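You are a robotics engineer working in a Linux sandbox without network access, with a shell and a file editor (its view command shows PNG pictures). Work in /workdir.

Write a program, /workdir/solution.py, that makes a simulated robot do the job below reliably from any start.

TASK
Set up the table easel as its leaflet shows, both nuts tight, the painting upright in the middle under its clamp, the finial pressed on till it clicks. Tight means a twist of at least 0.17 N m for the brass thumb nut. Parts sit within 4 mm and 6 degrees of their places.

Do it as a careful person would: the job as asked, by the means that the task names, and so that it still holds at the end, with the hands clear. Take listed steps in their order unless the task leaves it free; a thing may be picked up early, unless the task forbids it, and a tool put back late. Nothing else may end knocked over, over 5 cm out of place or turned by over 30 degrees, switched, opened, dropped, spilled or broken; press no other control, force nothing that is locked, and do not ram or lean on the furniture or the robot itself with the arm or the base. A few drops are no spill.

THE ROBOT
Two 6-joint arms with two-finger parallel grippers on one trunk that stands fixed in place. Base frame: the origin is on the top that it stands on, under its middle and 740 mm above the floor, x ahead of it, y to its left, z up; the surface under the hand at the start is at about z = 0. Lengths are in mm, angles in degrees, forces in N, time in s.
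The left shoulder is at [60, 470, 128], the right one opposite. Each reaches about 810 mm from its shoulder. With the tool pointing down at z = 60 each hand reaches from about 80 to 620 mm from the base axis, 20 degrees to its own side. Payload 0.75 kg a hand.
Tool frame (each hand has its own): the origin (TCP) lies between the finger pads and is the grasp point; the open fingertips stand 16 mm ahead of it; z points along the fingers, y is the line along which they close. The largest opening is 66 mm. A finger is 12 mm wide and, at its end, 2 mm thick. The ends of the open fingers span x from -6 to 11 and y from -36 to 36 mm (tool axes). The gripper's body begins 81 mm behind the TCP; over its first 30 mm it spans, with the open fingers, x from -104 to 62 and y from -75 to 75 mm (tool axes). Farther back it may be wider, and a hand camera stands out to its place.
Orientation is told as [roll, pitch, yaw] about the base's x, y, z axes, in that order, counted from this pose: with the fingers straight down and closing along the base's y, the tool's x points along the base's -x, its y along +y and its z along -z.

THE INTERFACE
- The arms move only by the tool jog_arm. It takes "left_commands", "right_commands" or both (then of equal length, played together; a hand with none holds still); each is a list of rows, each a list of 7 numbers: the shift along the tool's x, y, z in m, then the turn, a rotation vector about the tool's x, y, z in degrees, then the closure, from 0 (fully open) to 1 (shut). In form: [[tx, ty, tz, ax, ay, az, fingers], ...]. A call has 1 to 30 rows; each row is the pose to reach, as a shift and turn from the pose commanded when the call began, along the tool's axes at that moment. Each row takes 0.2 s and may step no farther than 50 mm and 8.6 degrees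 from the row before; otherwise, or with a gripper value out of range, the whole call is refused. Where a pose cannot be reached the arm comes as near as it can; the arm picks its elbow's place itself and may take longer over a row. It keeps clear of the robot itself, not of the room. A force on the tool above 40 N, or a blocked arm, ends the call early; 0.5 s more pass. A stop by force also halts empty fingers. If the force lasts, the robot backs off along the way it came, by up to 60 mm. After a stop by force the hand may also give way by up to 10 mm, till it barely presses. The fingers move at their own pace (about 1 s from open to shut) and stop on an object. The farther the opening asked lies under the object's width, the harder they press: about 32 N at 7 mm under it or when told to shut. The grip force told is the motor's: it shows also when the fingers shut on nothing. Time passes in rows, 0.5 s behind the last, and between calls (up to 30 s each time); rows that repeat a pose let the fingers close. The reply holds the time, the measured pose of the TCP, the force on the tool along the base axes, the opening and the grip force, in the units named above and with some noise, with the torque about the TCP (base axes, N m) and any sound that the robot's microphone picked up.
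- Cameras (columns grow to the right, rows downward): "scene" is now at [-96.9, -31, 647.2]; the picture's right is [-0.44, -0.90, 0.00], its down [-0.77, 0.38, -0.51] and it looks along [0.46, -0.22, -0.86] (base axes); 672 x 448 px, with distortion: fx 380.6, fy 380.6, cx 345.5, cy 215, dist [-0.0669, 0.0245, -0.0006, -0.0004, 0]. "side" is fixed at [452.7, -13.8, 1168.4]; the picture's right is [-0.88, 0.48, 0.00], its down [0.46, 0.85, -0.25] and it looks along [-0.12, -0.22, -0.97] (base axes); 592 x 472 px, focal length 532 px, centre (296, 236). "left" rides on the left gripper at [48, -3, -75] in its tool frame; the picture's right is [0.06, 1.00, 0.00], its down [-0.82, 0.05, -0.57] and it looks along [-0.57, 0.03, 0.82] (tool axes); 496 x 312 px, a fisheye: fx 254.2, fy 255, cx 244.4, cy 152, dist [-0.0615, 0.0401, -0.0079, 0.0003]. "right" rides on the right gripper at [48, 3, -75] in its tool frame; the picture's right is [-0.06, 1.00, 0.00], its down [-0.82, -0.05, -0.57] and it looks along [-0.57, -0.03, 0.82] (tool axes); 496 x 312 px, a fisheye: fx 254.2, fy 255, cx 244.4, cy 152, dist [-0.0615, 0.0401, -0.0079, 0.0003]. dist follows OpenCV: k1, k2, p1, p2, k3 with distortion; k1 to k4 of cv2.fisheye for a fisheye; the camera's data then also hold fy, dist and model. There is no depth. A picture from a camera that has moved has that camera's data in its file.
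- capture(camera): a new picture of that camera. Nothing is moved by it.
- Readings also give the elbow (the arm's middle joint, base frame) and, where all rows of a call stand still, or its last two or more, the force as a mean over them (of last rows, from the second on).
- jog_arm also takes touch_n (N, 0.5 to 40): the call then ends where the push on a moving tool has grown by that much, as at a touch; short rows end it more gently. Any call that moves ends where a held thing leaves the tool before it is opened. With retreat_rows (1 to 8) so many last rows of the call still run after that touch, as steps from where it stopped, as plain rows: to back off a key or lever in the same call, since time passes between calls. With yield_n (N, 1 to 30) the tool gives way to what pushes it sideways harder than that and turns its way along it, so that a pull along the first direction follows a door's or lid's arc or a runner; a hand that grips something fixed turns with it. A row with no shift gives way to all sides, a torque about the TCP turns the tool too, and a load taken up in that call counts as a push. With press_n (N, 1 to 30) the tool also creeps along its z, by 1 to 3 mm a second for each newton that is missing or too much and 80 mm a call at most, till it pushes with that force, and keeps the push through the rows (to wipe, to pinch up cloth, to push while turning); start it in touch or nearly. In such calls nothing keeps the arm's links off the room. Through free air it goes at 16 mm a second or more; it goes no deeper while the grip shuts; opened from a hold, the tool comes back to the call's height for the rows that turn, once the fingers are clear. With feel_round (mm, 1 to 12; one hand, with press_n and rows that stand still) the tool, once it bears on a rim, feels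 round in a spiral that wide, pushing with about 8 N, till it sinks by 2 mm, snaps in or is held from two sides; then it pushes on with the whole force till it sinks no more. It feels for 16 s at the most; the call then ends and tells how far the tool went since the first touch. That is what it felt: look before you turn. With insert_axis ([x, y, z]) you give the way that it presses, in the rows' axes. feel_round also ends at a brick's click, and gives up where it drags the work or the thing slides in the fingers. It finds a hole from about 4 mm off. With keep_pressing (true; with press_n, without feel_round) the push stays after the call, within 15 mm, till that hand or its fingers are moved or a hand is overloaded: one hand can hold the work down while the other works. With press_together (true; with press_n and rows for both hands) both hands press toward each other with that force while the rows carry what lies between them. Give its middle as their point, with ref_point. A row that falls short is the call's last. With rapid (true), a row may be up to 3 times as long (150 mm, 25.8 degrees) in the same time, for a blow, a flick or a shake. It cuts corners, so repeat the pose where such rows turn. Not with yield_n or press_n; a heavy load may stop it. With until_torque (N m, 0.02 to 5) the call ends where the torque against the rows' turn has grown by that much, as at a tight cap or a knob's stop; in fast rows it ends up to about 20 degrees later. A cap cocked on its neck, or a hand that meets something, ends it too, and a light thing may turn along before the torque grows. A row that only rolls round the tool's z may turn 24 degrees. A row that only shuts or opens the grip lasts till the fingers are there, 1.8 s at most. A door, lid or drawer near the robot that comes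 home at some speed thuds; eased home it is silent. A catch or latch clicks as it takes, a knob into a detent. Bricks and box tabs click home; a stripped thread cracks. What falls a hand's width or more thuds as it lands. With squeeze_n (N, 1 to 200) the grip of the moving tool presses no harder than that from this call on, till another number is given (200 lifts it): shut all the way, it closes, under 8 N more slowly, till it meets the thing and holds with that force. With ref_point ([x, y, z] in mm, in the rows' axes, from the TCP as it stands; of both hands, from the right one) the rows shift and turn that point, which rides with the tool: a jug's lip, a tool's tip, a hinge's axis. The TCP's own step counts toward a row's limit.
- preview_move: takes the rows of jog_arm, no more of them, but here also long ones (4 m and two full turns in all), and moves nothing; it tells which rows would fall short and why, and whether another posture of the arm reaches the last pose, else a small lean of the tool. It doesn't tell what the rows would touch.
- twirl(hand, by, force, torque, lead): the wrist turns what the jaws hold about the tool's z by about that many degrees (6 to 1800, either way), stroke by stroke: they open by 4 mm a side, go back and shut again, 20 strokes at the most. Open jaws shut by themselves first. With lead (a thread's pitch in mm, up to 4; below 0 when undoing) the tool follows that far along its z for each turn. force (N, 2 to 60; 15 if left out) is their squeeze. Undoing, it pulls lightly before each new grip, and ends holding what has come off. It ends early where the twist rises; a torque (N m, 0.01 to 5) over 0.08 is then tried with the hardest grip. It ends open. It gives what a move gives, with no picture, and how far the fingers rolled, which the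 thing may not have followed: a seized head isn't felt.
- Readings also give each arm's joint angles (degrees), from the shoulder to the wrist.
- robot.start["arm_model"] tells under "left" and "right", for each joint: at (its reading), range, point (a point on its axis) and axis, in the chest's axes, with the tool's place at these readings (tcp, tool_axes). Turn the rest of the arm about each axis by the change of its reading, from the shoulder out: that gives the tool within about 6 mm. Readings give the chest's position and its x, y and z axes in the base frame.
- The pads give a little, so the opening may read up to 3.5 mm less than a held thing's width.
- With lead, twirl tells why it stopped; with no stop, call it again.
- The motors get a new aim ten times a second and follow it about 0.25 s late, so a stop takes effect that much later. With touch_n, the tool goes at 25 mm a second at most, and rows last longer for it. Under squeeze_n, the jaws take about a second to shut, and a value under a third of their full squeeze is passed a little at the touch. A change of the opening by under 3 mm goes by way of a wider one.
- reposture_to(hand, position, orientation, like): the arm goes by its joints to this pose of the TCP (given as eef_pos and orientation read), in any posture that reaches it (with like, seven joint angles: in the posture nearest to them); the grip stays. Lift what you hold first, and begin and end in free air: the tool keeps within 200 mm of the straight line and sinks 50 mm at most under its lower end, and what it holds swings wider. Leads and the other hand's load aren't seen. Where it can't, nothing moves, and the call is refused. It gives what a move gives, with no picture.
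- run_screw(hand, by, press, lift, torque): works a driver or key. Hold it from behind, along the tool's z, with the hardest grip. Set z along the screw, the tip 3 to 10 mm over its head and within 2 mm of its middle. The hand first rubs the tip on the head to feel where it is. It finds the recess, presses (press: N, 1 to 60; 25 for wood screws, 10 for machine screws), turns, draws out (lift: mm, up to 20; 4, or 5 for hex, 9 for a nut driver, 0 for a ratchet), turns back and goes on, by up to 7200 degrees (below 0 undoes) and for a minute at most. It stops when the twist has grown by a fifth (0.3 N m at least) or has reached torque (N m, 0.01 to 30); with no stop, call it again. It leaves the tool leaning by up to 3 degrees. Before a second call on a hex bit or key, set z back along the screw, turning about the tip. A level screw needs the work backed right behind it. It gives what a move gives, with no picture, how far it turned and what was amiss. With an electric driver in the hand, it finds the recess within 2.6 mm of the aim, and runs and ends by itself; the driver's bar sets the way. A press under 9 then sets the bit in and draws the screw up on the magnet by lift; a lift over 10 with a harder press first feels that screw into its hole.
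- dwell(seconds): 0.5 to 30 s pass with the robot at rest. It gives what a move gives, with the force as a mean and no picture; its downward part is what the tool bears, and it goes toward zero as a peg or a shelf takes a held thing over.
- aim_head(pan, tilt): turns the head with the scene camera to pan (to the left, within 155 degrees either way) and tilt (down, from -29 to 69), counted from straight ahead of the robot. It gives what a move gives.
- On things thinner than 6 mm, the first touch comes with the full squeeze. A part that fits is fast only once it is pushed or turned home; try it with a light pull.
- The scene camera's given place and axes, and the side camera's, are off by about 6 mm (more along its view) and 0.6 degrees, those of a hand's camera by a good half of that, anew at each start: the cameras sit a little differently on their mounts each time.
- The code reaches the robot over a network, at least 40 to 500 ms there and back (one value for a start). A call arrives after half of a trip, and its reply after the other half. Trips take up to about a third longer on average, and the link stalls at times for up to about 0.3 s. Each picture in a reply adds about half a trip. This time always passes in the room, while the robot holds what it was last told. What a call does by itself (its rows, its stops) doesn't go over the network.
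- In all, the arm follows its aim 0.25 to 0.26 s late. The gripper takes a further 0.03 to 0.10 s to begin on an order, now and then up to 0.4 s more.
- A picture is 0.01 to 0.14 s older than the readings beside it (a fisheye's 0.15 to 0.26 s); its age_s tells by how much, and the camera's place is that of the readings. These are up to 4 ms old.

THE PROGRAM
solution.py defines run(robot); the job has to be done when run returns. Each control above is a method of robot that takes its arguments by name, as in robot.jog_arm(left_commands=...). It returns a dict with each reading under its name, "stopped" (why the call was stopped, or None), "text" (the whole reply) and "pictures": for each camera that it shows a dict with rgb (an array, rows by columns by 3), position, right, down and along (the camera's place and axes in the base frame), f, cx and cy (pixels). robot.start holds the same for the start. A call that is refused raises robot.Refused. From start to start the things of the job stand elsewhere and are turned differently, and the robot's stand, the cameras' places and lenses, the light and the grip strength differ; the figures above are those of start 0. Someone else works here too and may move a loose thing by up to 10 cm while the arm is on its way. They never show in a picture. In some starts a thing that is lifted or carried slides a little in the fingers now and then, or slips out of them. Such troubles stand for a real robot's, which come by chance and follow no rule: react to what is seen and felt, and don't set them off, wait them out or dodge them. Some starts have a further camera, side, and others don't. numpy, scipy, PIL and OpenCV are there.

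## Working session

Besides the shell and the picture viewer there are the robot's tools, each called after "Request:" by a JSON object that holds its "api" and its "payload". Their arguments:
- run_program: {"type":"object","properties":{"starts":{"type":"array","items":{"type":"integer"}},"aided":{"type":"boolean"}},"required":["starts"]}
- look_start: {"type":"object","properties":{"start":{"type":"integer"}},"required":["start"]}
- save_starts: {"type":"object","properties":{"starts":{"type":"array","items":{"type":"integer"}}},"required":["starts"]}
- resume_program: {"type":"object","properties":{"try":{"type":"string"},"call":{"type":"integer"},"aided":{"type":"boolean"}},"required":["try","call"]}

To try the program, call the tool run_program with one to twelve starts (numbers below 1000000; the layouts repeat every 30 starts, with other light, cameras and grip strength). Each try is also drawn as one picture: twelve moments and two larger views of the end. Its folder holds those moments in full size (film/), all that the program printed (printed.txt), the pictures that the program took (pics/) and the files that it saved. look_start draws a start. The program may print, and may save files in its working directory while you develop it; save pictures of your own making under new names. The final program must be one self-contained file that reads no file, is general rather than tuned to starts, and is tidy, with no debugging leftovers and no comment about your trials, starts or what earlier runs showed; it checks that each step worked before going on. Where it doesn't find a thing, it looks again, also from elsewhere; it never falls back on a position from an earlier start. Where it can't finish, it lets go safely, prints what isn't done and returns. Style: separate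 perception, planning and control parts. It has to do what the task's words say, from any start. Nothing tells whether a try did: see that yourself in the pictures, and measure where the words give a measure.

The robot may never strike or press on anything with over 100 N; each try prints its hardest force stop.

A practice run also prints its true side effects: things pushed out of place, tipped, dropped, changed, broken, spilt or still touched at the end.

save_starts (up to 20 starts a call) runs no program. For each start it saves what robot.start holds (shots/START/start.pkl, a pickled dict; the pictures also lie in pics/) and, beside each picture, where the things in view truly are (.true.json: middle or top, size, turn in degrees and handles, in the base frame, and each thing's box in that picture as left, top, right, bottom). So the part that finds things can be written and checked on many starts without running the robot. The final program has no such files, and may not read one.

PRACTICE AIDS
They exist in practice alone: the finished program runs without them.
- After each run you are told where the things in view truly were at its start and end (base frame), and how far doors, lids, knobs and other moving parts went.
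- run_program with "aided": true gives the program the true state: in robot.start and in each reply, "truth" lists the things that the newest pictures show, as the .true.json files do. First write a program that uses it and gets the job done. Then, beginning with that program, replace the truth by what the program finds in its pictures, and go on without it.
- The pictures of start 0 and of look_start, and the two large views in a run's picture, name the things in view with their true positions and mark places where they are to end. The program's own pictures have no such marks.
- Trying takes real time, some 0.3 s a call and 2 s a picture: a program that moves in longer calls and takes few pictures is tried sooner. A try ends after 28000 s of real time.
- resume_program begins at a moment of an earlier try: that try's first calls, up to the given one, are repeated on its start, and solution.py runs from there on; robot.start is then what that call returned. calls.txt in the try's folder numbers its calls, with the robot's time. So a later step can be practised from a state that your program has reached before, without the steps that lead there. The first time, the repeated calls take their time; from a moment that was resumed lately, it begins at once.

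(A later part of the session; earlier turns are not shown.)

```bash
cd /workdir; cat src/p40_plan.py src/p50_arm.py
```

```text
# ----------------------------------------------------------------------------
# Planning: grasps, seats, viewpoints and routes that the arm reaches and that touch nothing
# ----------------------------------------------------------------------------
FIXTURES = Bulk.joined([Bulk.of([(720, 900), (-900, 900), (0, 1200)], [(-50, 50), (-50, 50), (0, 35)],
                                [(-150, 26), (-40, 40), (0, 900)], [(-200, 20), (-130, 110), (560, 900)],
                                [(150, 700), (290, 700), (0, 85)]),
                        *(PEDESTAL_BULK.at(pose(shoulder)) for shoulder in SHOULDER.values())])
"""The back wall, the head with its pole and foot, the other kit's end of the table, and the arms' pedestals."""
PARKED = np.array([0.0, -12, 82, 0, 106, 0])
HOVER, LOOK_BACK, PICK_PLAY, RELEASE_PLAY, ROUTE_MARGIN = 25.0, 45.0, 18.0, 11.0, 18.0

PECK_ABOVE, PECK_BELOW, PECK_INSIDE = 3.0, -4.0, -6.5

Choice = collections.namedtuple("Choice", "cost label")
Plan = collections.namedtuple("Plan", "cost side grasp tool")
NO_CHOICE = Choice(np.inf, None)


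def posture(side, tool):
    """The joint angles for a pose of the tool, if they lie within their ranges."""
    joints = joints_for(side, tool)
    if joints is not None and np.all(joints > JOINT_RANGES[:, 0]) and np.all(joints < JOINT_RANGES[:, 1]):
        return joints
    return None


def strain(joints):
    """A cost that grows toward the ends of the joints' ranges."""
    spare = np.minimum(joints - JOINT_RANGES[:, 0], JOINT_RANGES[:, 1] - joints)
    return np.sum(3 * np.exp(-spare / (8, 6, 10, 15, 7, 15))) + abs(joints[3]) / 150 + abs(joints[5]) / 400


def room_round(side, joints, load, obstacles):
    """The least gap from the arm and its load (told in the tool's axes) to things, the table and the arm itself."""
    shoulder, upper, fore, hand = arm_bulks(side, joints, load)
    return min(Bulk.joined([upper, fore, hand]).gap(obstacles), hand.gap(Bulk.joined([shoulder, upper])), hand.lowest(),
               guard_gap(side, tool_at(side, joints)) / 2 + 3)


def crowding(side, joints, opening, obstacles):
    """A cost that grows as the arm and its fingers come near things, endless where they might touch."""
    arm_gap, fingers = room_round(side, joints, Bulk(), obstacles), fingers_bulk(opening).at(tool_at(side, joints))
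    if arm_gap < 3 or fingers.lowest() < 0.5:
        return np.inf
    finger_gap = fingers.gap(obstacles)
    return np.inf if finger_gap < 0.5 else 4 * np.exp(-arm_gap / 10) + 2 * np.exp(-finger_gap / 4)


def cheapest(side, ways, opening, obstacles):
    """The best of some ways, each given as a cost, the poses of the tool that it takes and a label."""
    reached = []
    for cost, tools, label in ways:
        postures = list(itertools.takewhile(lambda joints: joints is not None, (posture(side, tool) for tool in tools)))
        if len(postures) == len(tools):
            reached.append((cost + max(map(strain, postures)), postures, label))
    best = NO_CHOICE
    for cost, postures, label in sorted(reached, key=lambda way: way[0]):
        total = cost
        for joints in postures:
            if total < best.cost:
                total = max(total, cost + crowding(side, joints, opening, obstacles))
        if total < best.cost:
            best = Choice(total, label)
    return best


def opening_for(width, play):
    return min(width + play, FULL_OPENING)


def clear_height(kind, in_hand, up=Z):
    """How far the fingers have to rise to be clear of a part that they stood round; up is told in its axes."""
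    level = pose(rotation=Rotation.align_vectors([Z], [up])[0].as_matrix())
    top = -kind.shape.bulk.at(POINTING_DOWN @ level).lowest()
    return top - fingers_bulk(0).at(level @ inverse(in_hand)).lowest() + 10


def pick_poses(thing, tool):
    """The tool's poses for a pick: at the grasp, clear above it, and drawn back for a first look."""
    up = thing.frame[:3, 2] if thing.step else Z
    above = moved(tool, up * clear_height(thing.kind, inverse(tool) @ thing.frame, up @ thing.frame[:3, :3]))
    return tool, above, above @ shift(z=-LOOK_BACK)


def choose_pick(side, thing, grasp, obstacles, near=None):
    """Which of the part's like turns to grasp it in; the label is the tool's pose."""
    ways = []
    for like in thing.kind.turns:
        tool = thing.frame @ like @ grasp.tool
        if tool[2, 2] < -0.2:
            swing = 0.0 if near is None else np.linalg.norm(difference(tool, near)[3:]) / 60
            shunned = sum(6 * np.exp(-np.linalg.norm(difference(tool, failed)) / 10) for failed in thing.failed_picks)
            ways.append((swing + shunned, pick_poses(thing, tool), tool))
    return cheapest(side, ways, opening_for(grasp.width, PICK_PLAY), obstacles)


def choose_seating(side, step, seat, in_hand, width, obstacles, near=None):
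    """In which of its like turns to put the part on, and how high to let go; the label holds the two."""
    ways, hand = [], inverse(in_hand)
    clear = max(step.entry + HOVER, clear_height(step.kind, in_hand))
    for like, release in itertools.product(step.kind.turns, np.arange(0, step.slide + 1, 5)):
        tools = [seat @ shift(z=height) @ like @ hand for height in (release, (release + clear) / 2, clear)]
        swing = 0.0 if near is None else np.linalg.norm(difference(tools[-1], near)[3:]) / 30
        ways.append((swing + release / 15, tools, (like, release)))
    return cheapest(side, ways, opening_for(width, RELEASE_PLAY), obstacles)


def plan_transfer(side, thing, step, seat, obstacles, near=None):
    """The best grasp that serves both to pick the part and to put it on its seat."""
    best = Plan(np.inf, side, None, None)
    for grasp in sorted(thing.kind.grasps, key=lambda grasp: grasp.cost):
        if grasp.cost >= best.cost or step.kind is NUT and grasp.cost > 0:
            break
        pick = choose_pick(side, thing, grasp, obstacles, near)
        if grasp.cost + pick.cost < best.cost:
            seating = choose_seating(side, step, seat, inverse(grasp.tool), grasp.width, obstacles)
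            if grasp.cost + pick.cost + seating.cost < best.cost:
                best = Plan(grasp.cost + pick.cost + seating.cost, side, grasp, pick.label)
    return best


def free_spots(kind, obstacles):
    """Frames for a part on the open table, the handiest for the right arm first."""
    spots = []
    for x, y in itertools.product(range(150, 421, 30), range(-510, 151, 30)):
        frame = lying(x, y, -90)
        gap = kind.shape.bulk.at(frame).gap(obstacles)
        if gap > 35:
            spots.append((abs(np.hypot(*(frame[:2, 3] - SHOULDER["right"][:2])) - 400) / 4 - gap, frame))
    return [frame for _, frame in sorted(spots, key=lambda spot: spot[0])]


def plan_relay(side, thing, step, seat, obstacles, near=None):
    """A plan to set the part down where the right arm can get a grasp that suits its seat; with that spot."""
    picks = [(grasp, choose_pick(side, thing, grasp, obstacles, near)) for grasp in thing.kind.grasps]
    picks = sorted((pair for pair in picks if pair[1].label is not None), key=lambda pair: pair[0].cost + pair[1].cost)
    best = Plan(np.inf, side, None, None), None
    spots = free_spots(thing.kind, obstacles) if picks else []
    spots = [spot for spot in spots if np.linalg.norm(spot[:2, 3] - SHOULDER[side][:2]) < 640]
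    for spot, yaw in itertools.product(spots[:30:3], (0, 30, -30) if thing.kind.symmetry > 90 else (0,)):
        frame = spot @ spin(Z, yaw)
        for grasp, pick in picks[:4]:
            cost = grasp.cost + pick.cost
            cost += choose_seating(side, on_table(thing.kind), frame, inverse(grasp.tool), grasp.width, obstacles).cost
            if cost < best[0].cost - 0.5:
                cost += plan_transfer("right", Thing(thing.kind, frame), step, seat, obstacles).cost
                if cost < best[0].cost:
                    best = Plan(cost, side, grasp, pick.label), frame
                break
    return best


def as_built(thing):
    """Takes points from where they are meant to be, in the base's axes, to where this part on the easel has them."""
    return thing.frame @ inverse(thing.step.place)


def seat_for(step, easel):
    """Where the part has to go, as the parts that guide it really stand."""
    corners = 10.0 * np.array(list(itertools.product((-1, 1), repeat=3)))
    meant = np.concatenate([point + corners for _, point in step.gates])
    found = np.concatenate([apply(as_built(easel[guide]), point + corners) for guide, point in step.gates])
    rotation = Rotation.align_vectors(found - found.mean(axis=0), meant - meant.mean(axis=0))[0].as_matrix()
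    return pose(found.mean(axis=0) - rotation @ meant.mean(axis=0), rotation) @ step.place


def gate_frame(step, index, easel):
    guide, point = step.gates[index]
    return pose(apply(as_built(easel[guide]), point), seat_for(step, easel))


def mouth_frame(step, index, height):
    """The frame on the part that passes along a gate's z, while it is so high over the gate.

    A part with two gates side by side takes them one by one: it see-saws about its other end.
    """
    mouths = [apply(inverse(step.place), point) * (1, 1, 0) for _, point in step.gates]
    across = mouths[index - 1] - mouths[index]
    rise = (PECK_INSIDE if index else PECK_ABOVE) - height
    return pose(mouths[index], turn(np.degrees(np.cross(Z, across) * rise / (across @ across + 1))))


def choose_lookout(side, step, seat, in_hand, load, easel, lens, obstacles):
    """A pose near the one above the seat from which the guiding parts show best past the held one."""
    above = seat @ shift(z=step.entry + HOVER) @ inverse(in_hand)
    axes = (easel["base"].frame @ step.place)[:3, :3]
    best = Choice(np.inf, above)
    for offset in sorted(itertools.product((-70, -35, 0, 35, 70), (-70, -35, 0, 35), (0, 40)), key=np.linalg.norm):
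        tool = moved(above, axes @ offset)
        joints, cost = posture(side, tool), np.linalg.norm(offset) / 500
        if cost + 0.1 > best.cost or joints is None or room_round(side, joints, load, obstacles) < 9:
            continue
        to_camera = inverse(tool @ NOMINAL_MOUNT[side])
        cost += strain(joints) / 30
        for guide, point in ((easel[name], point) for name, point in step.gates):
            blockers = [(thing.kind.shape, to_camera @ thing.frame) for thing in easel.values() if thing is not guide]
            blockers += [(step.kind.shape, inverse(NOMINAL_MOUNT[side]) @ in_hand), *lens.blockers]
            point = apply(inverse(guide.step.place), point)
            cost += np.sqrt(doubt_left(lens, guide.kind, to_camera @ guide.frame, PLAY, blockers, point)[:2].sum())
        if cost < best.cost:
            best = Choice(cost, tool)
    return best.label


def viewpoints(side, target, obstacles, distances=(270, 330)):
    """Postures from which the hand's camera sees a point from above, beyond the fingers."""
    sight = np.array([-np.sin(np.radians(18)), 0, np.cos(np.radians(18))])
    result = []
    for yaw, roll, tilt in itertools.product(range(0, 360, 30), (-25, 0, 25), (-20, 0, 25, 50)):
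        rotation = (spin(Z, yaw) @ spin(X, roll) @ POINTING_DOWN @ spin(Y, tilt))[:3, :3]
        for distance in distances:
            position = target - rotation @ (NOMINAL_MOUNT[side][:3, 3] + distance * sight)
            joints = posture(side, pose(position, rotation))
            if (rotation @ sight)[2] < -0.7 and joints is not None and strain(joints) < 2.2:
                if room_round(side, joints, fingers_bulk(FULL_OPENING), obstacles) > 35:
                    result.append(joints)
                    break
    return result


def choose_inspections(side, start, thing, easel, lens, obstacles):
    """Postures near start from which the camera sees the base and how high a part sits on the easel, the best first."""
    postures = viewpoints(side, apply(thing.frame, thing.kind.shape.centre), obstacles, (170, 230))
    choices = []
    for joints in sorted(postures, key=lambda joints: sweep(side, start, joints))[:24]:
        to_camera = inverse(tool_at(side, joints) @ NOMINAL_MOUNT[side])
        cost = sweep(side, start, joints) / 900 + strain(joints) / 10
        for seen, doubt, axes in ((thing, STUCK, [2]), (easel["base"], ROUGH, [0, 1])):
            blockers = [(other.kind.shape, to_camera @ other.frame) for other in easel.values() if other is not seen]
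            blockers += finger_blockers(NOMINAL_MOUNT[side], FULL_OPENING)
            cost += np.sqrt(doubt_left(lens, seen.kind, to_camera @ seen.frame, doubt, blockers, (0, 0, 0))[axes].sum())
        choices.append(Choice(cost, joints))
    return [choice.label for choice in sorted(choices, key=lambda choice: choice.cost)]


def sweep(side, start, end):
    """About how far (mm) the hand's outer parts go between two postures."""
    step = np.abs(joint_rates(side, (start + end) / 2) @ (end - start))
    return np.linalg.norm(step[:3]) + 2.6 * np.linalg.norm(step[3:])


def plan_route(side, start, goal, load, obstacles):
    """Postures from start to goal, to be joined in the joints; None if no way is found."""
    ends = [(joints, room_round(side, joints, load, obstacles)) for joints in (start, goal)]

    def is_free(joints):
        needed = min(ROUTE_MARGIN, *(gap - 1.5 + 0.12 * sweep(side, end, joints) for end, gap in ends))
        return room_round(side, joints, load, obstacles) > needed

    def is_open(a, b):
        count = int(sweep(side, a, b) / 16) + 2
        shares = sorted(np.arange(1, count) / count, key=lambda share: (round(share * count) % 4, abs(share - 0.5)))
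        return all(is_free(a + share * (b - a)) for share in shares)

    if is_open(start, goal):
        return [start, goal]
    routes = [[[start]], [[goal]]]
    for via in detours(side, start, goal):
        if is_free(via):
            joined = [next((route + [via] for route in half[:4] if is_open(route[-1], via)), None) for half in routes]
            if all(joined):
                return joined[0] + joined[1][-2::-1]
            for half, route in zip(routes, joined):
                if route:
                    half.insert(1, route)
    return None


def detours(side, start, goal):
    """Postures to go by: first those raised over the two ends and between them, then others at random."""
    for rise, share in itertools.product((50, 110, 180), (0.5, 0, 1)):
        joints = posture(side, moved(tool_at(side, start + share * (goal - start)), Z * rise))
        if joints is not None:
            yield joints
    chance = np.random.default_rng(0)
    for count in range(250):
        joints = start + chance.uniform() * (goal - start) + (0, -8, -8, 0, 0, 0)
        joints = joints + chance.normal(size=6) * (12, 14, 14, 8, 16, 12) * (0.6 + count / 150)
        yield np.clip(joints, *JOINT_RANGES.T)
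# ----------------------------------------------------------------------------
# Control: one arm, led in joint space against its sag and friction
# ----------------------------------------------------------------------------
class Setback(Exception):
    """Something didn't go as planned; the step may be tried anew."""


class Interrupted(Setback):
    """A move was ended by the robot itself: a force, a block, or a held thing that left the fingers."""


class Arm:
    """Joint angles and poses are the true ones here: the readings with the calibrated offsets added."""

    ROWS_PER_CALL = 30

    def __init__(self, robot, side):
        self.robot, self.side = robot, side
        self.offsets, self.mount, self.is_calibrated = np.zeros(6), NOMINAL_MOUNT[side], False
        self.trim = np.zeros((2, 6))
        self.closure, self.heard = 0.0, ""
        self.held = self.in_hand = self.as_taken = None
        self.read(robot.start)
        self.lose_aim()

    @property
    def joints(self):
        return self.reading + self.offsets

    @property
    def tool(self):
        return tool_at(self.side, self.joints)

    @property
    def load(self):
        """The bulk of the fingers and of what they hold, in the tool's axes."""
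        held = [self.held.kind.shape.bulk.at(self.in_hand)] if self.held else []
        return Bulk.joined([fingers_bulk(self.opening), *held])

    @property
    def bulk(self):
        return Bulk.joined(arm_bulks(self.side, self.joints, self.load))

    @property
    def has_clicked(self):
        return "snap" in self.heard or "click" in self.heard

    def read(self, reply):
        """Takes up a reply; the joint angles are sharpened with the finer readings of the tool's pose."""
        self.reply = reply
        self.heard += " ".join(line for line in reply["text"].splitlines() if line.startswith("heard"))
        angles = np.delete(reply[self.side + "_joint angles"], 2) * JOINT_SIGNS[self.side]
        rotation = Rotation.from_euler("xyz", reply[self.side + "_orientation"], degrees=True).as_matrix()
        told = pose(reply[self.side + "_eef_pos"], rotation @ POINTING_DOWN[:3, :3])
        rates = joint_rates(self.side, angles)
        miss = difference(told, tool_at(self.side, angles))
        self.reading = angles + np.linalg.solve(rates.T @ rates + 1.5 * np.eye(6), rates.T @ miss)
        self.opening = float(reply[self.side + "_opening"])
        self.twist = -np.dot(reply[self.side + "_wrist_torque"], told[:3, 2])
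        if self.held:
            self.held.frame = self.tool @ self.in_hand

    def hold(self, thing, in_hand):
        self.held, self.in_hand, self.as_taken = thing, in_hand, in_hand

    def lose_aim(self):
        """Notes that the pose which the robot counts as commanded is known only roughly."""
        self.aim, self.knows_aim = tool_at(self.side, self.reading), False

    def regain_aim(self):
        """In free air, tells the robot anew to stand where it stands."""
        if not self.knows_aim:
            aim = self.aim_for(self.joints, np.zeros(6))
            angles = Rotation.from_matrix(aim[:3, :3] @ POINTING_DOWN[:3, :3].T).as_euler("xyz", degrees=True)
            like = np.insert(self.reading * JOINT_SIGNS[self.side], 2, 0)
            self.read(self.robot.reposture_to(hand=self.side, position=aim[:3, 3].tolist(),
                                              orientation=angles.tolist(), like=like.tolist()))
            self.aim, self.knows_aim = aim, True

    def commands(self, aims):
        twists = [to_twist(inverse(self.aim) @ aim) for aim in aims]
        return {self.side + "_commands": [[*map(float, twist[:3] / 1000), *map(float, twist[3:]), self.closure]
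                                          for twist in twists]}

    def may_reach(self, *tools):
        """Whether the robot would let the tool go through poses nearby."""
        aims = [self.aim_for(joints_for(self.side, tool), np.zeros(6)) for tool in tools]
        return "fall short" not in self.robot.preview_move(**self.commands(aims))["text"]

    def jog(self, aims, **options):
        """Plays poses as the robot reckons them."""
        for first in range(0, len(aims), self.ROWS_PER_CALL):
            part = aims[first:first + self.ROWS_PER_CALL]
            self.read(self.robot.jog_arm(**self.commands(part), **options))
            self.aim = part[-1]
            if self.reply["stopped"]:
                self.lose_aim()
                raise Interrupted(self.reply["stopped"])

    def aim_for(self, joints, heading):
        sag, friction = sag_and_friction(self.side, joints)
        trim = self.trim[0] * (1 - heading) / 2 + self.trim[1] * (1 + heading) / 2
        return tool_at(self.side, joints - self.offsets - sag + friction * heading + trim)

    def follow(self, path, is_free=True):
        """Leads the joints through the path, a row for each; in free air it learns from where they end."""
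        heading, aims = np.zeros(6), []
        for before, joints in zip([self.joints, *path], path):
            heading = np.clip(heading + (joints - before) / 0.12, -1, 1)
            aims.append(self.aim_for(joints, heading))
        aims.append(self.aim_for(path[-1], 0.4 * heading))
        self.jog(within_row_limits(self.aim, aims))
        if is_free and self.knows_aim:
            miss = np.clip(path[-1] - self.joints, -0.5, 0.5)
            self.trim += 0.5 * miss * np.array([np.maximum(-heading, 0.3), np.maximum(heading, 0.3)])

    def move(self, *tools, pace=12.0, is_free=True):
        """Goes through the poses on straight lines, by pace mm a row."""
        path = []
        for start, end in zip([self.tool, *tools], tools):
            step = difference(end, start)
            count = int(max(np.linalg.norm(step[:3]), 4 * np.linalg.norm(step[3:])) / pace) + 1
            path += [joints_for(self.side, blend(start, end, (i + 1) / count)) for i in range(count)]
        if any(joints is None for joints in path):
            raise Setback("a move leads out of reach")
        self.follow(path, is_free)

    def travel(self, route, pace=40.0):
        """Goes through postures, starting and ending gently."""
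        marks = np.r_[0, np.cumsum([sweep(self.side, a, b) + 1e-3 for a, b in zip(route, route[1:])])]
        count = int(marks[-1] / pace) + 3
        speeds = np.minimum(np.minimum(np.arange(count), np.arange(count)[::-1]) + 1, 3)
        stations = np.union1d(marks[-1] * np.cumsum(speeds)[:-1] / speeds.sum(), marks[1:])
        self.follow(list(np.array([np.interp(stations, marks, joint) for joint in np.transpose(route)]).T))

    def miss(self, frame, in_hand=np.eye(4)):
        """By how much something that rides in the hand is off a frame, along that frame's axes."""
        return to_twist(inverse(frame) @ self.tool @ in_hand)

    def settle(self, frame, in_hand=np.eye(4), tolerance=0.4, pace=12.0):
        """Brings something that rides in the hand to a frame, closely so across that frame's z."""
        for _ in range(6):
            self.move(frame @ inverse(in_hand), pace=pace)
            miss = self.miss(frame, in_hand)
            if np.hypot(*miss[:2]) < tolerance and abs(miss[2]) < 1 + tolerance:
                break

    def push(self, line, height, mouth=np.eye(4), pace=1.7):
        """Moves a frame on the held part to a height on a line's z, where it may meet something; tells where it got to."""
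        self.move(line @ shift(z=height) @ inverse(self.in_hand @ mouth), pace=pace, is_free=False)
        return self.miss(line, self.in_hand @ mouth)

    def roll(self, angle, **options):
        """Turns the wrist alone."""
        count = int(abs(angle) / 23) + 1
        self.jog([self.aim @ spin(Z, angle * (i + 1) / count) for i in range(count)], **options)

    def open_to(self, opening):
        self.closure = float(np.clip(1 - opening / FULL_OPENING, 0, 1))
        self.jog([self.aim] * 2)

    def look(self):
        view = View(self.robot.capture(camera=self.side)["pictures"][self.side], self.tool @ self.mount, POSE_NOISE * 2,
                    finger_blockers(self.mount, self.opening))
        self.last_view = view
        return view


def within_row_limits(start, aims):
    """The poses, with others put between where a step is more than a row may take."""
    result = []
    for before, aim in zip([start, *aims], aims):
        step = difference(aim, before)
        count = int(max(np.linalg.norm(step[:3]) / 46, np.linalg.norm(step[3:]) / 8)) + 1
        result += [blend(before, aim, (i + 1) / count) for i in range(count)]
    return result
```

```bash
cd /workdir; cat src/p60_job.py
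```

```text
# ----------------------------------------------------------------------------
# Control: the job, step by step
# ----------------------------------------------------------------------------
SEARCH_SPIRAL = [0.42 * np.sqrt(max(count - 1, 0)) * np.array([np.cos(2.4 * count), np.sin(2.4 * count)]) for count in range(24)]
STEADY, NUDGED = spreads(1, 1, 0.1, 0.05, 0.05, 0.4), spreads(6, 6, 0.1, 0.05, 0.05, 4)
STROKE, TIGHT, TOO_TIGHT = (-160, 135), 0.24, 0.42


class Job:
    def __init__(self, robot):
        self.robot = robot
        self.arms = {side: Arm(robot, side) for side in SIDES}
        self.fixtures, self.things, self.easel = FIXTURES, [], {}

    def others(self, *but):
        return [thing for thing in self.things if thing not in but]

    def obstacles(self, arm, but=None):
        """What is in an arm's way; the other arm counts as parked."""
        other = next(side for side in SIDES if side != arm.side)
        return Bulk.joined([self.fixtures, *arm_bulks(other, PARKED, fingers_bulk(FULL_OPENING)),
                            *(thing.bulk for thing in self.others(arm.held, but))])

    def go(self, arm, joints):
        if joints is None:
            raise Setback("a pose is out of reach")
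        arm.regain_aim()
        route = plan_route(arm.side, arm.joints, joints, arm.load, self.obstacles(arm))
        if route is None:
            raise Setback("no free way was found")
        arm.travel(route)
        if np.abs(arm.joints - joints).max() > 2.5:
            arm.lose_aim()
            raise Setback("the arm fell short")

    def park(self, arm):
        if np.abs(arm.joints - PARKED).max() > 3:
            self.go(arm, PARKED)

    def use(self, side):
        """Makes an arm ready for work, with the other one out of its way."""
        arm = self.arms[side]
        self.park(next(other for other in self.arms.values() if other is not arm))
        if not arm.is_calibrated:
            self.calibrate(arm)
        return arm

    def prepare(self):
        for arm in self.arms.values():
            arm.regain_aim()
            arm.closure = 0.0
            raised = next(raised for raised in (arm.joints + (0, -shoulder, -elbow, 0, shoulder + elbow, 0)
                                                for shoulder, elbow in np.linspace((0, 0), (30, 20), 16))
                          if tool_at(arm.side, raised)[2, 3] > 300)
            arm.travel([arm.joints, np.clip(raised, *JOINT_RANGES.T), PARKED])
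        self.survey()
        self.easel["base"] = next(thing for thing in self.things if thing.kind is BASE)
        self.easel["base"].step = BASE_STEP

    def calibrate(self, arm):
        """Looks at the base from the postures in which the arm is least sure of its camera."""
        base, is_first = self.easel["base"], not any(other.is_calibrated for other in self.arms.values())
        calibration = Calibration(arm.side, base.frame, (9, 9, 2) if is_first else (0.7, 0.7, 0.15))
        postures = viewpoints(arm.side, apply(base.frame, 20 * Z), self.obstacles(arm))

        def worth(joints):
            doubt = np.linalg.slogdet(calibration.expected(joints - arm.offsets)[1])[1]
            return doubt - sweep(arm.side, arm.joints, joints) / 250 - strain(joints)

        arm.closure = 0.0
        for _ in range(min(12, len(postures))):
            self.go(arm, postures.pop(int(np.argmax([worth(joints) for joints in postures]))))
            if calibration.add(arm.look(), arm.reading, self.others(base)):
                arm.offsets, arm.mount, frame = calibration.unpacked(calibration.state)
                if is_first:
                    base.frame = frame
            if len(calibration.sightings) == 6 and calibration.fingers:
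                arm.is_calibrated = True
                return
        raise Setback("the base wasn't seen well enough to calibrate the %s arm" % arm.side)

    def choose_work(self, step):
        """The loose part that is easiest to bring to the step's seat, its plan, and a spot if it must be relayed."""
        seat, options = seat_for(step, self.easel), []
        loose = [thing for thing in self.things if thing.kind is step.kind and thing.step is None]
        for is_relay, side in ((False, "right"), (False, "left"), (True, "right"), (True, "left")):
            extra = 3.5 * is_relay + 1.5 * (side == "left")
            for thing in loose:
                if min((option[0] for option in options), default=np.inf) > extra + 2 + step.slide / 10:
                    plan, spot = self.plan(side, thing, step, seat, is_relay)
                    options.append((plan.cost + extra, thing, plan, spot))
        cost, thing, plan, spot = min(options, key=lambda option: option[0], default=(np.inf, None, None, None))
        if cost == np.inf:
            raise Setback("no grasp was found" if loose else "the part wasn't found")
        return thing, plan, spot

    def plan(self, side, thing, step, seat, is_relay, near=None):
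        obstacles = self.obstacles(self.arms[side], thing)
        if is_relay:
            return plan_relay(side, thing, step, seat, obstacles, near)
        return plan_transfer(side, thing, step, seat, obstacles, near), None

    def sight(self, arm, thing, doubt):
        fit = locate(arm.look(), thing.kind, thing.frame, doubt, self.others(thing), 6, rides_along=doubt is ROUGH)
        if fit.share < 0.45:
            raise Setback("the part isn't where it was seen")
        thing.frame = fit.frame

    def fetch(self, step):
        """Gets a part for the step into a hand, by way of a spot on the table if need be; tells that arm."""
        for _ in range(8):
            thing, plan, spot = self.choose_work(step)
            arm = self.use(plan.side)
            arm.closure = 1 - opening_for(plan.grasp.width, PICK_PLAY) / FULL_OPENING
            self.go(arm, posture(arm.side, pick_poses(thing, plan.tool)[2]))
            self.sight(arm, thing, ROUGH)
            plan, spot = self.plan(arm.side, thing, step, seat_for(step, self.easel), spot is not None, arm.tool)
            if plan.grasp is None:
                continue
            thing.failed_picks.append(plan.tool)
            if not arm.may_reach(*pick_poses(thing, plan.tool)[::-1]):
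                continue
            above = self.grip(arm, thing, plan)
            arm.move(moved(arm.tool, 8 * Z), pace=4, is_free=False)
            arm.move(above, pace=8)
            if spot is None:
                return arm
            self.set_down(arm, spot)
        raise Setback("no grasp was found")

    def grip(self, arm, thing, plan):
        """Takes hold of a part; tells the pose above it that the hand came from."""
        in_part = inverse(thing.frame) @ plan.tool
        arm.closure = 1 - opening_for(plan.grasp.width, PICK_PLAY) / FULL_OPENING
        self.go(arm, posture(arm.side, pick_poses(thing, plan.tool)[1]))
        self.sight(arm, thing, FINE)
        tool, above, _ = pick_poses(thing, thing.frame @ in_part)
        arm.move(above, moved(tool, 5 * unit(above[:3, 3] - tool[:3, 3])), pace=9)
        if np.linalg.norm(arm.miss(tool)[:3]) > 10:
            arm.move(above, is_free=False)
            raise Setback("the fingers met something on their way down")
        arm.settle(tool, tolerance=0.9, pace=4)
        in_hand = inverse(arm.tool) @ thing.frame
        arm.open_to(0)
        if not -4.5 < arm.opening - plan.grasp.width < 2:
            arm.open_to(opening_for(plan.grasp.width, PICK_PLAY))
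            arm.move(above)
            raise Setback("the fingers didn't close on the part")
        off_centre = apply(in_hand @ in_part, PINCH)[1]
        thing.failed_picks.clear()
        arm.hold(thing, shift(y=-off_centre) @ in_hand)
        arm.width = plan.grasp.width
        return above

    def measure_held(self, arm, view):
        """Finds how the part really sits in the fingers: about as it was taken, or else it has slipped."""
        at_pinch = pose(-PINCH) @ arm.in_hand
        fit = locate(view, arm.held.kind, arm.held.frame, carried(SLIP, at_pinch), self.easel.values(), 5, rides_along=True)
        if fit.share < 0.45:
            raise Setback("the part wasn't seen in the fingers")
        frame = steadied(fit, arm.tool @ arm.as_taken, carried(GRIP, at_pinch))
        if frame is None:
            frame, arm.as_taken = fit.frame, inverse(arm.tool) @ fit.frame
        arm.held.frame, arm.in_hand = frame, inverse(arm.tool) @ frame

    def measure_base(self, view, doubt):
        """Finds the base anew in a picture, and with it all that stands on it; tells whether it showed."""
        base = self.easel["base"]
        fit = locate(view, BASE, lying(*base.frame[:2, 3], yaw_of(base.frame)), doubt, self.others(base))
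        if fit.share < 0.55 or fit.count < 60:
            return False
        change = fit.frame @ inverse(base.frame)
        for thing in self.easel.values():
            thing.frame = change @ thing.frame
        return True

    def seating(self, arm, step, seat, near=None):
        choice = choose_seating(arm.side, step, seat, arm.in_hand, arm.width, self.obstacles(arm), near)
        if choice.label is None:
            raise Setback("the part can't be seated as it is held")
        return choice.label

    def measure(self, arm, step, doubt):
        """Measures the held part, the base and the parts that guide the held one in one picture."""
        view = arm.look()
        self.measure_held(arm, view)
        shows_base = self.measure_base(view, STEADY)
        for guide in (self.easel[name] for name, _ in step.gates if name != "base"):
            fit = locate(view, guide.kind, guide.frame, doubt, self.others(guide), rides_along=shows_base)
            if fit.share > 0.5 and fit.count > 30:
                guide.frame = fit.frame

    def bring(self, arm, step):
        """Takes the held part to just above where it goes on; tells the step for its turn, and the height to let go at."""
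        seat, obstacles = seat_for(step, self.easel), self.obstacles(arm)
        like, release = self.seating(arm, step, seat)
        self.go(arm, posture(arm.side, choose_lookout(arm.side, step, seat @ like, arm.in_hand, arm.load, self.easel,
                                                      arm.last_view, obstacles)))
        self.measure(arm, step, PLAY)
        seat = seat_for(step, self.easel)
        like, release = self.seating(arm, step, seat, arm.tool)
        arm.move(*(seat @ shift(z=height) @ like @ inverse(arm.in_hand) for height in (step.entry + HOVER, step.entry + 7)), pace=10)
        return step._replace(place=step.place @ like), release

    def pass_gate(self, arm, step, index):
        """Feels the held part into a close fit with light pecks; tells how far aside of the gate it went in."""
        above, below, inside = (mouth_frame(step, index, height) for height in (PECK_ABOVE, PECK_BELOW, PECK_INSIDE))
        for aside in SEARCH_SPIRAL:
            line = gate_frame(step, index, self.easel) @ shift(*aside)
            arm.settle(line @ shift(z=PECK_ABOVE), arm.in_hand @ above, tolerance=0.6, pace=5)
            if arm.push(line, PECK_BELOW, below)[2] < -1.8:
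                arm.push(line, PECK_INSIDE, inside)
                self.measure_held(arm, arm.look())
                miss = arm.miss(line, arm.in_hand @ inside)
                if miss[2] < -3.5:
                    return aside + miss[:2] / 2
            arm.push(line, PECK_ABOVE + 1, above, pace=4)
            self.measure(arm, step, PLAY / 9)
        raise Setback("the part doesn't go in")

    def slide(self, arm, line, bottom):
        """Slides the held part down a line's z to a height; where it binds, it is lifted and tried a little aside.
        Tells whether it got there."""
        for count, aside in enumerate(SEARCH_SPIRAL[1:7]):
            if count:
                arm.push(line, arm.miss(line, arm.in_hand)[2] + 3)
                self.measure_held(arm, arm.look())
            height = aim = arm.miss(line, arm.in_hand)[2]
            while height < aim + 3.5 and aim > bottom:
                aim = max(min(height, aim) - 9, bottom)
                height = arm.push(line @ shift(*aside), aim, pace=3)[2]
            if height < bottom + 4.5:
                return True
        return False

    def pass_gates(self, arm, step):
        """Takes the held part through its gates; tells the line along which it has gone in."""
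        aside = np.zeros(2)
        for index, (_, point) in enumerate(step.gates):
            seat, height = seat_for(step, self.easel), apply(inverse(step.place), point)[2]
            if arm.miss(seat, arm.in_hand)[2] > height + 15 and not self.slide(arm, seat @ shift(*aside), height + 8):
                raise Setback("the part binds on its way down")
            aside = self.pass_gate(arm, step, index) / len(step.gates)
        return seat_for(step, self.easel) @ shift(*aside)

    def lower(self, arm, step, line, release):
        """Takes the held part, which is through its gates, down to the height to let go at or as far as it goes."""
        self.slide(arm, line @ step.snug, release or -2.5)
        self.measure_held(arm, arm.look())
        miss = arm.miss(line, arm.in_hand)
        deepest_gate = min(apply(inverse(step.place), point)[2] for _, point in step.gates)
        if np.hypot(*miss[:2]) > 9 or miss[2] > deepest_gate - 2.5 or np.hypot(*miss[3:5]) > 8:
            raise Setback("the part has slid in the fingers instead of going in")

    def press_on(self, arm, line):
        """Pushes the held finial down its dowel, a little harder each time, till it clicks."""
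        for height in (1, -2, -4, -6, -8, -10):
            if arm.has_clicked:
                return
            arm.push(line, height)
        if not arm.has_clicked:
            raise Setback("the finial doesn't click")

    def regrip(self, arm, nut, step):
        """Lets go of a nut on its stud, winds the wrist back and takes the nut anew; tells its height over its seat."""
        arm.held = None
        arm.open_to(opening_for(arm.width, RELEASE_PLAY))
        arm.roll(STROKE[0] - arm.joints[5])
        fit = locate(arm.look(), NUT, nut.frame, spreads(1.5, 1.5, 1.5, 1, 1, 0.1), self.others(nut))
        seat = seat_for(step, self.easel)
        place = apply(inverse(seat), fit.frame[:3, 3])
        if fit.share < 0.4 or np.hypot(*place[:2]) > 7:
            raise Setback("the nut has left its stud")
        nut.frame = pose(fit.frame[:3, 3], seat)
        upright = turn(np.degrees(np.cross(arm.tool[:3, 2], -seat[:3, 2]))) @ arm.tool[:3, :3]
        arm.settle(pose(apply(nut.frame, 21 * Z), upright), tolerance=0.6, pace=4)
        arm.open_to(0)
        arm.hold(nut, inverse(arm.tool) @ nut.frame)
        return place[2]

    def tighten(self, arm):
        """Turns a nut that has begun to bear a little further; tells whether it stood against a firm twist."""
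        twists = []
        while len(twists) < 10 and sum(twist > TOO_TIGHT for twist in twists) < 2:
            arm.roll(3)
            twists.append(arm.twist)
        arm.roll(-2)
        return sorted(twists)[-2] > TIGHT

    def screw_on(self, arm, step):
        """Runs the held nut down its stud, stroke by stroke, till it is tight."""
        nut, height = arm.held, step.entry
        for _ in range(20):
            try:
                arm.roll(STROKE[1] - arm.joints[5], until_torque=0.15)
            except Interrupted:
                if self.tighten(arm) and height < 3:
                    return
            height = self.regrip(arm, nut, step)
        raise Setback("the nut doesn't come tight")

    def let_go(self, arm, clear):
        """Opens the fingers and draws them off along the part's z, by so much at least."""
        thing, arm.held = arm.held, None
        start, up = arm.tool, thing.frame[:3, 2]
        arm.closure = 1 - opening_for(arm.width, RELEASE_PLAY) / FULL_OPENING
        arm.follow([arm.joints] * 3, is_free=False)
        arm.move(moved(start, up * max(clear, clear_height(thing.kind, arm.in_hand))), pace=9)

    def set_down(self, arm, spot):
        like, _ = self.seating(arm, on_table(arm.held.kind), spot)
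        self.go(arm, posture(arm.side, spot @ shift(z=HOVER) @ like @ inverse(arm.in_hand)))
        self.measure_held(arm, arm.look())
        self.slide(arm, spot @ like, -2)
        self.let_go(arm, HOVER)

    def inspect(self, arm, thing):
        """Looks at a part on the easel from aside; tells how high over its seat it is."""
        arm.closure = 0.0
        obstacles = self.obstacles(arm)
        for joints in choose_inspections(arm.side, arm.joints, thing, self.easel, arm.last_view, obstacles)[:4]:
            self.go(arm, joints)
            view = arm.look()
            shows_base = self.measure_base(view, NUDGED)
            seat = seat_for(thing.step, self.easel)
            fit = locate(view, thing.kind, seat, STUCK, self.others(thing), 6, rides_along=shows_base)
            if fit.share > 0.5 and fit.count > 20:
                thing.frame = fit.frame
                return apply(inverse(seat), fit.frame[:3, 3])[2]
        raise Setback("the part isn't seen on the easel")

    def reseat(self, arm, thing):
        """Takes a part that hangs on its way down anew, and slides it further."""
        step, seat = thing.step, seat_for(thing.step, self.easel)
        plan = plan_transfer(arm.side, thing, step, seat, self.obstacles(arm, thing), arm.tool)
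        if plan.grasp is None:
            raise Setback("no grasp was found")
        self.grip(arm, thing, plan)
        like, release = self.seating(arm, step, seat, arm.tool)
        self.slide(arm, seat @ like @ step.snug, release or -2.5)
        self.let_go(arm, HOVER)

    def mount(self, step):
        arm = self.fetch(step)
        thing, arm.heard = arm.held, ""
        step, release = self.bring(arm, step)
        line = self.pass_gates(arm, step)
        if step.kind is NUT:
            self.screw_on(arm, step)
        elif step.kind is FINIAL:
            self.press_on(arm, line)
        else:
            self.lower(arm, step, line, release)
        self.let_go(arm, step.entry + HOVER - release)
        thing.step, thing.frame = step, seat_for(step, self.easel)
        self.easel[step.name] = thing
        for _ in range(3):
            if self.inspect(arm, thing) < 2.8:
                thing.frame = seat_for(step, self.easel)
                return
            self.reseat(arm, thing)
        raise Setback("the part doesn't come down to its seat")
```

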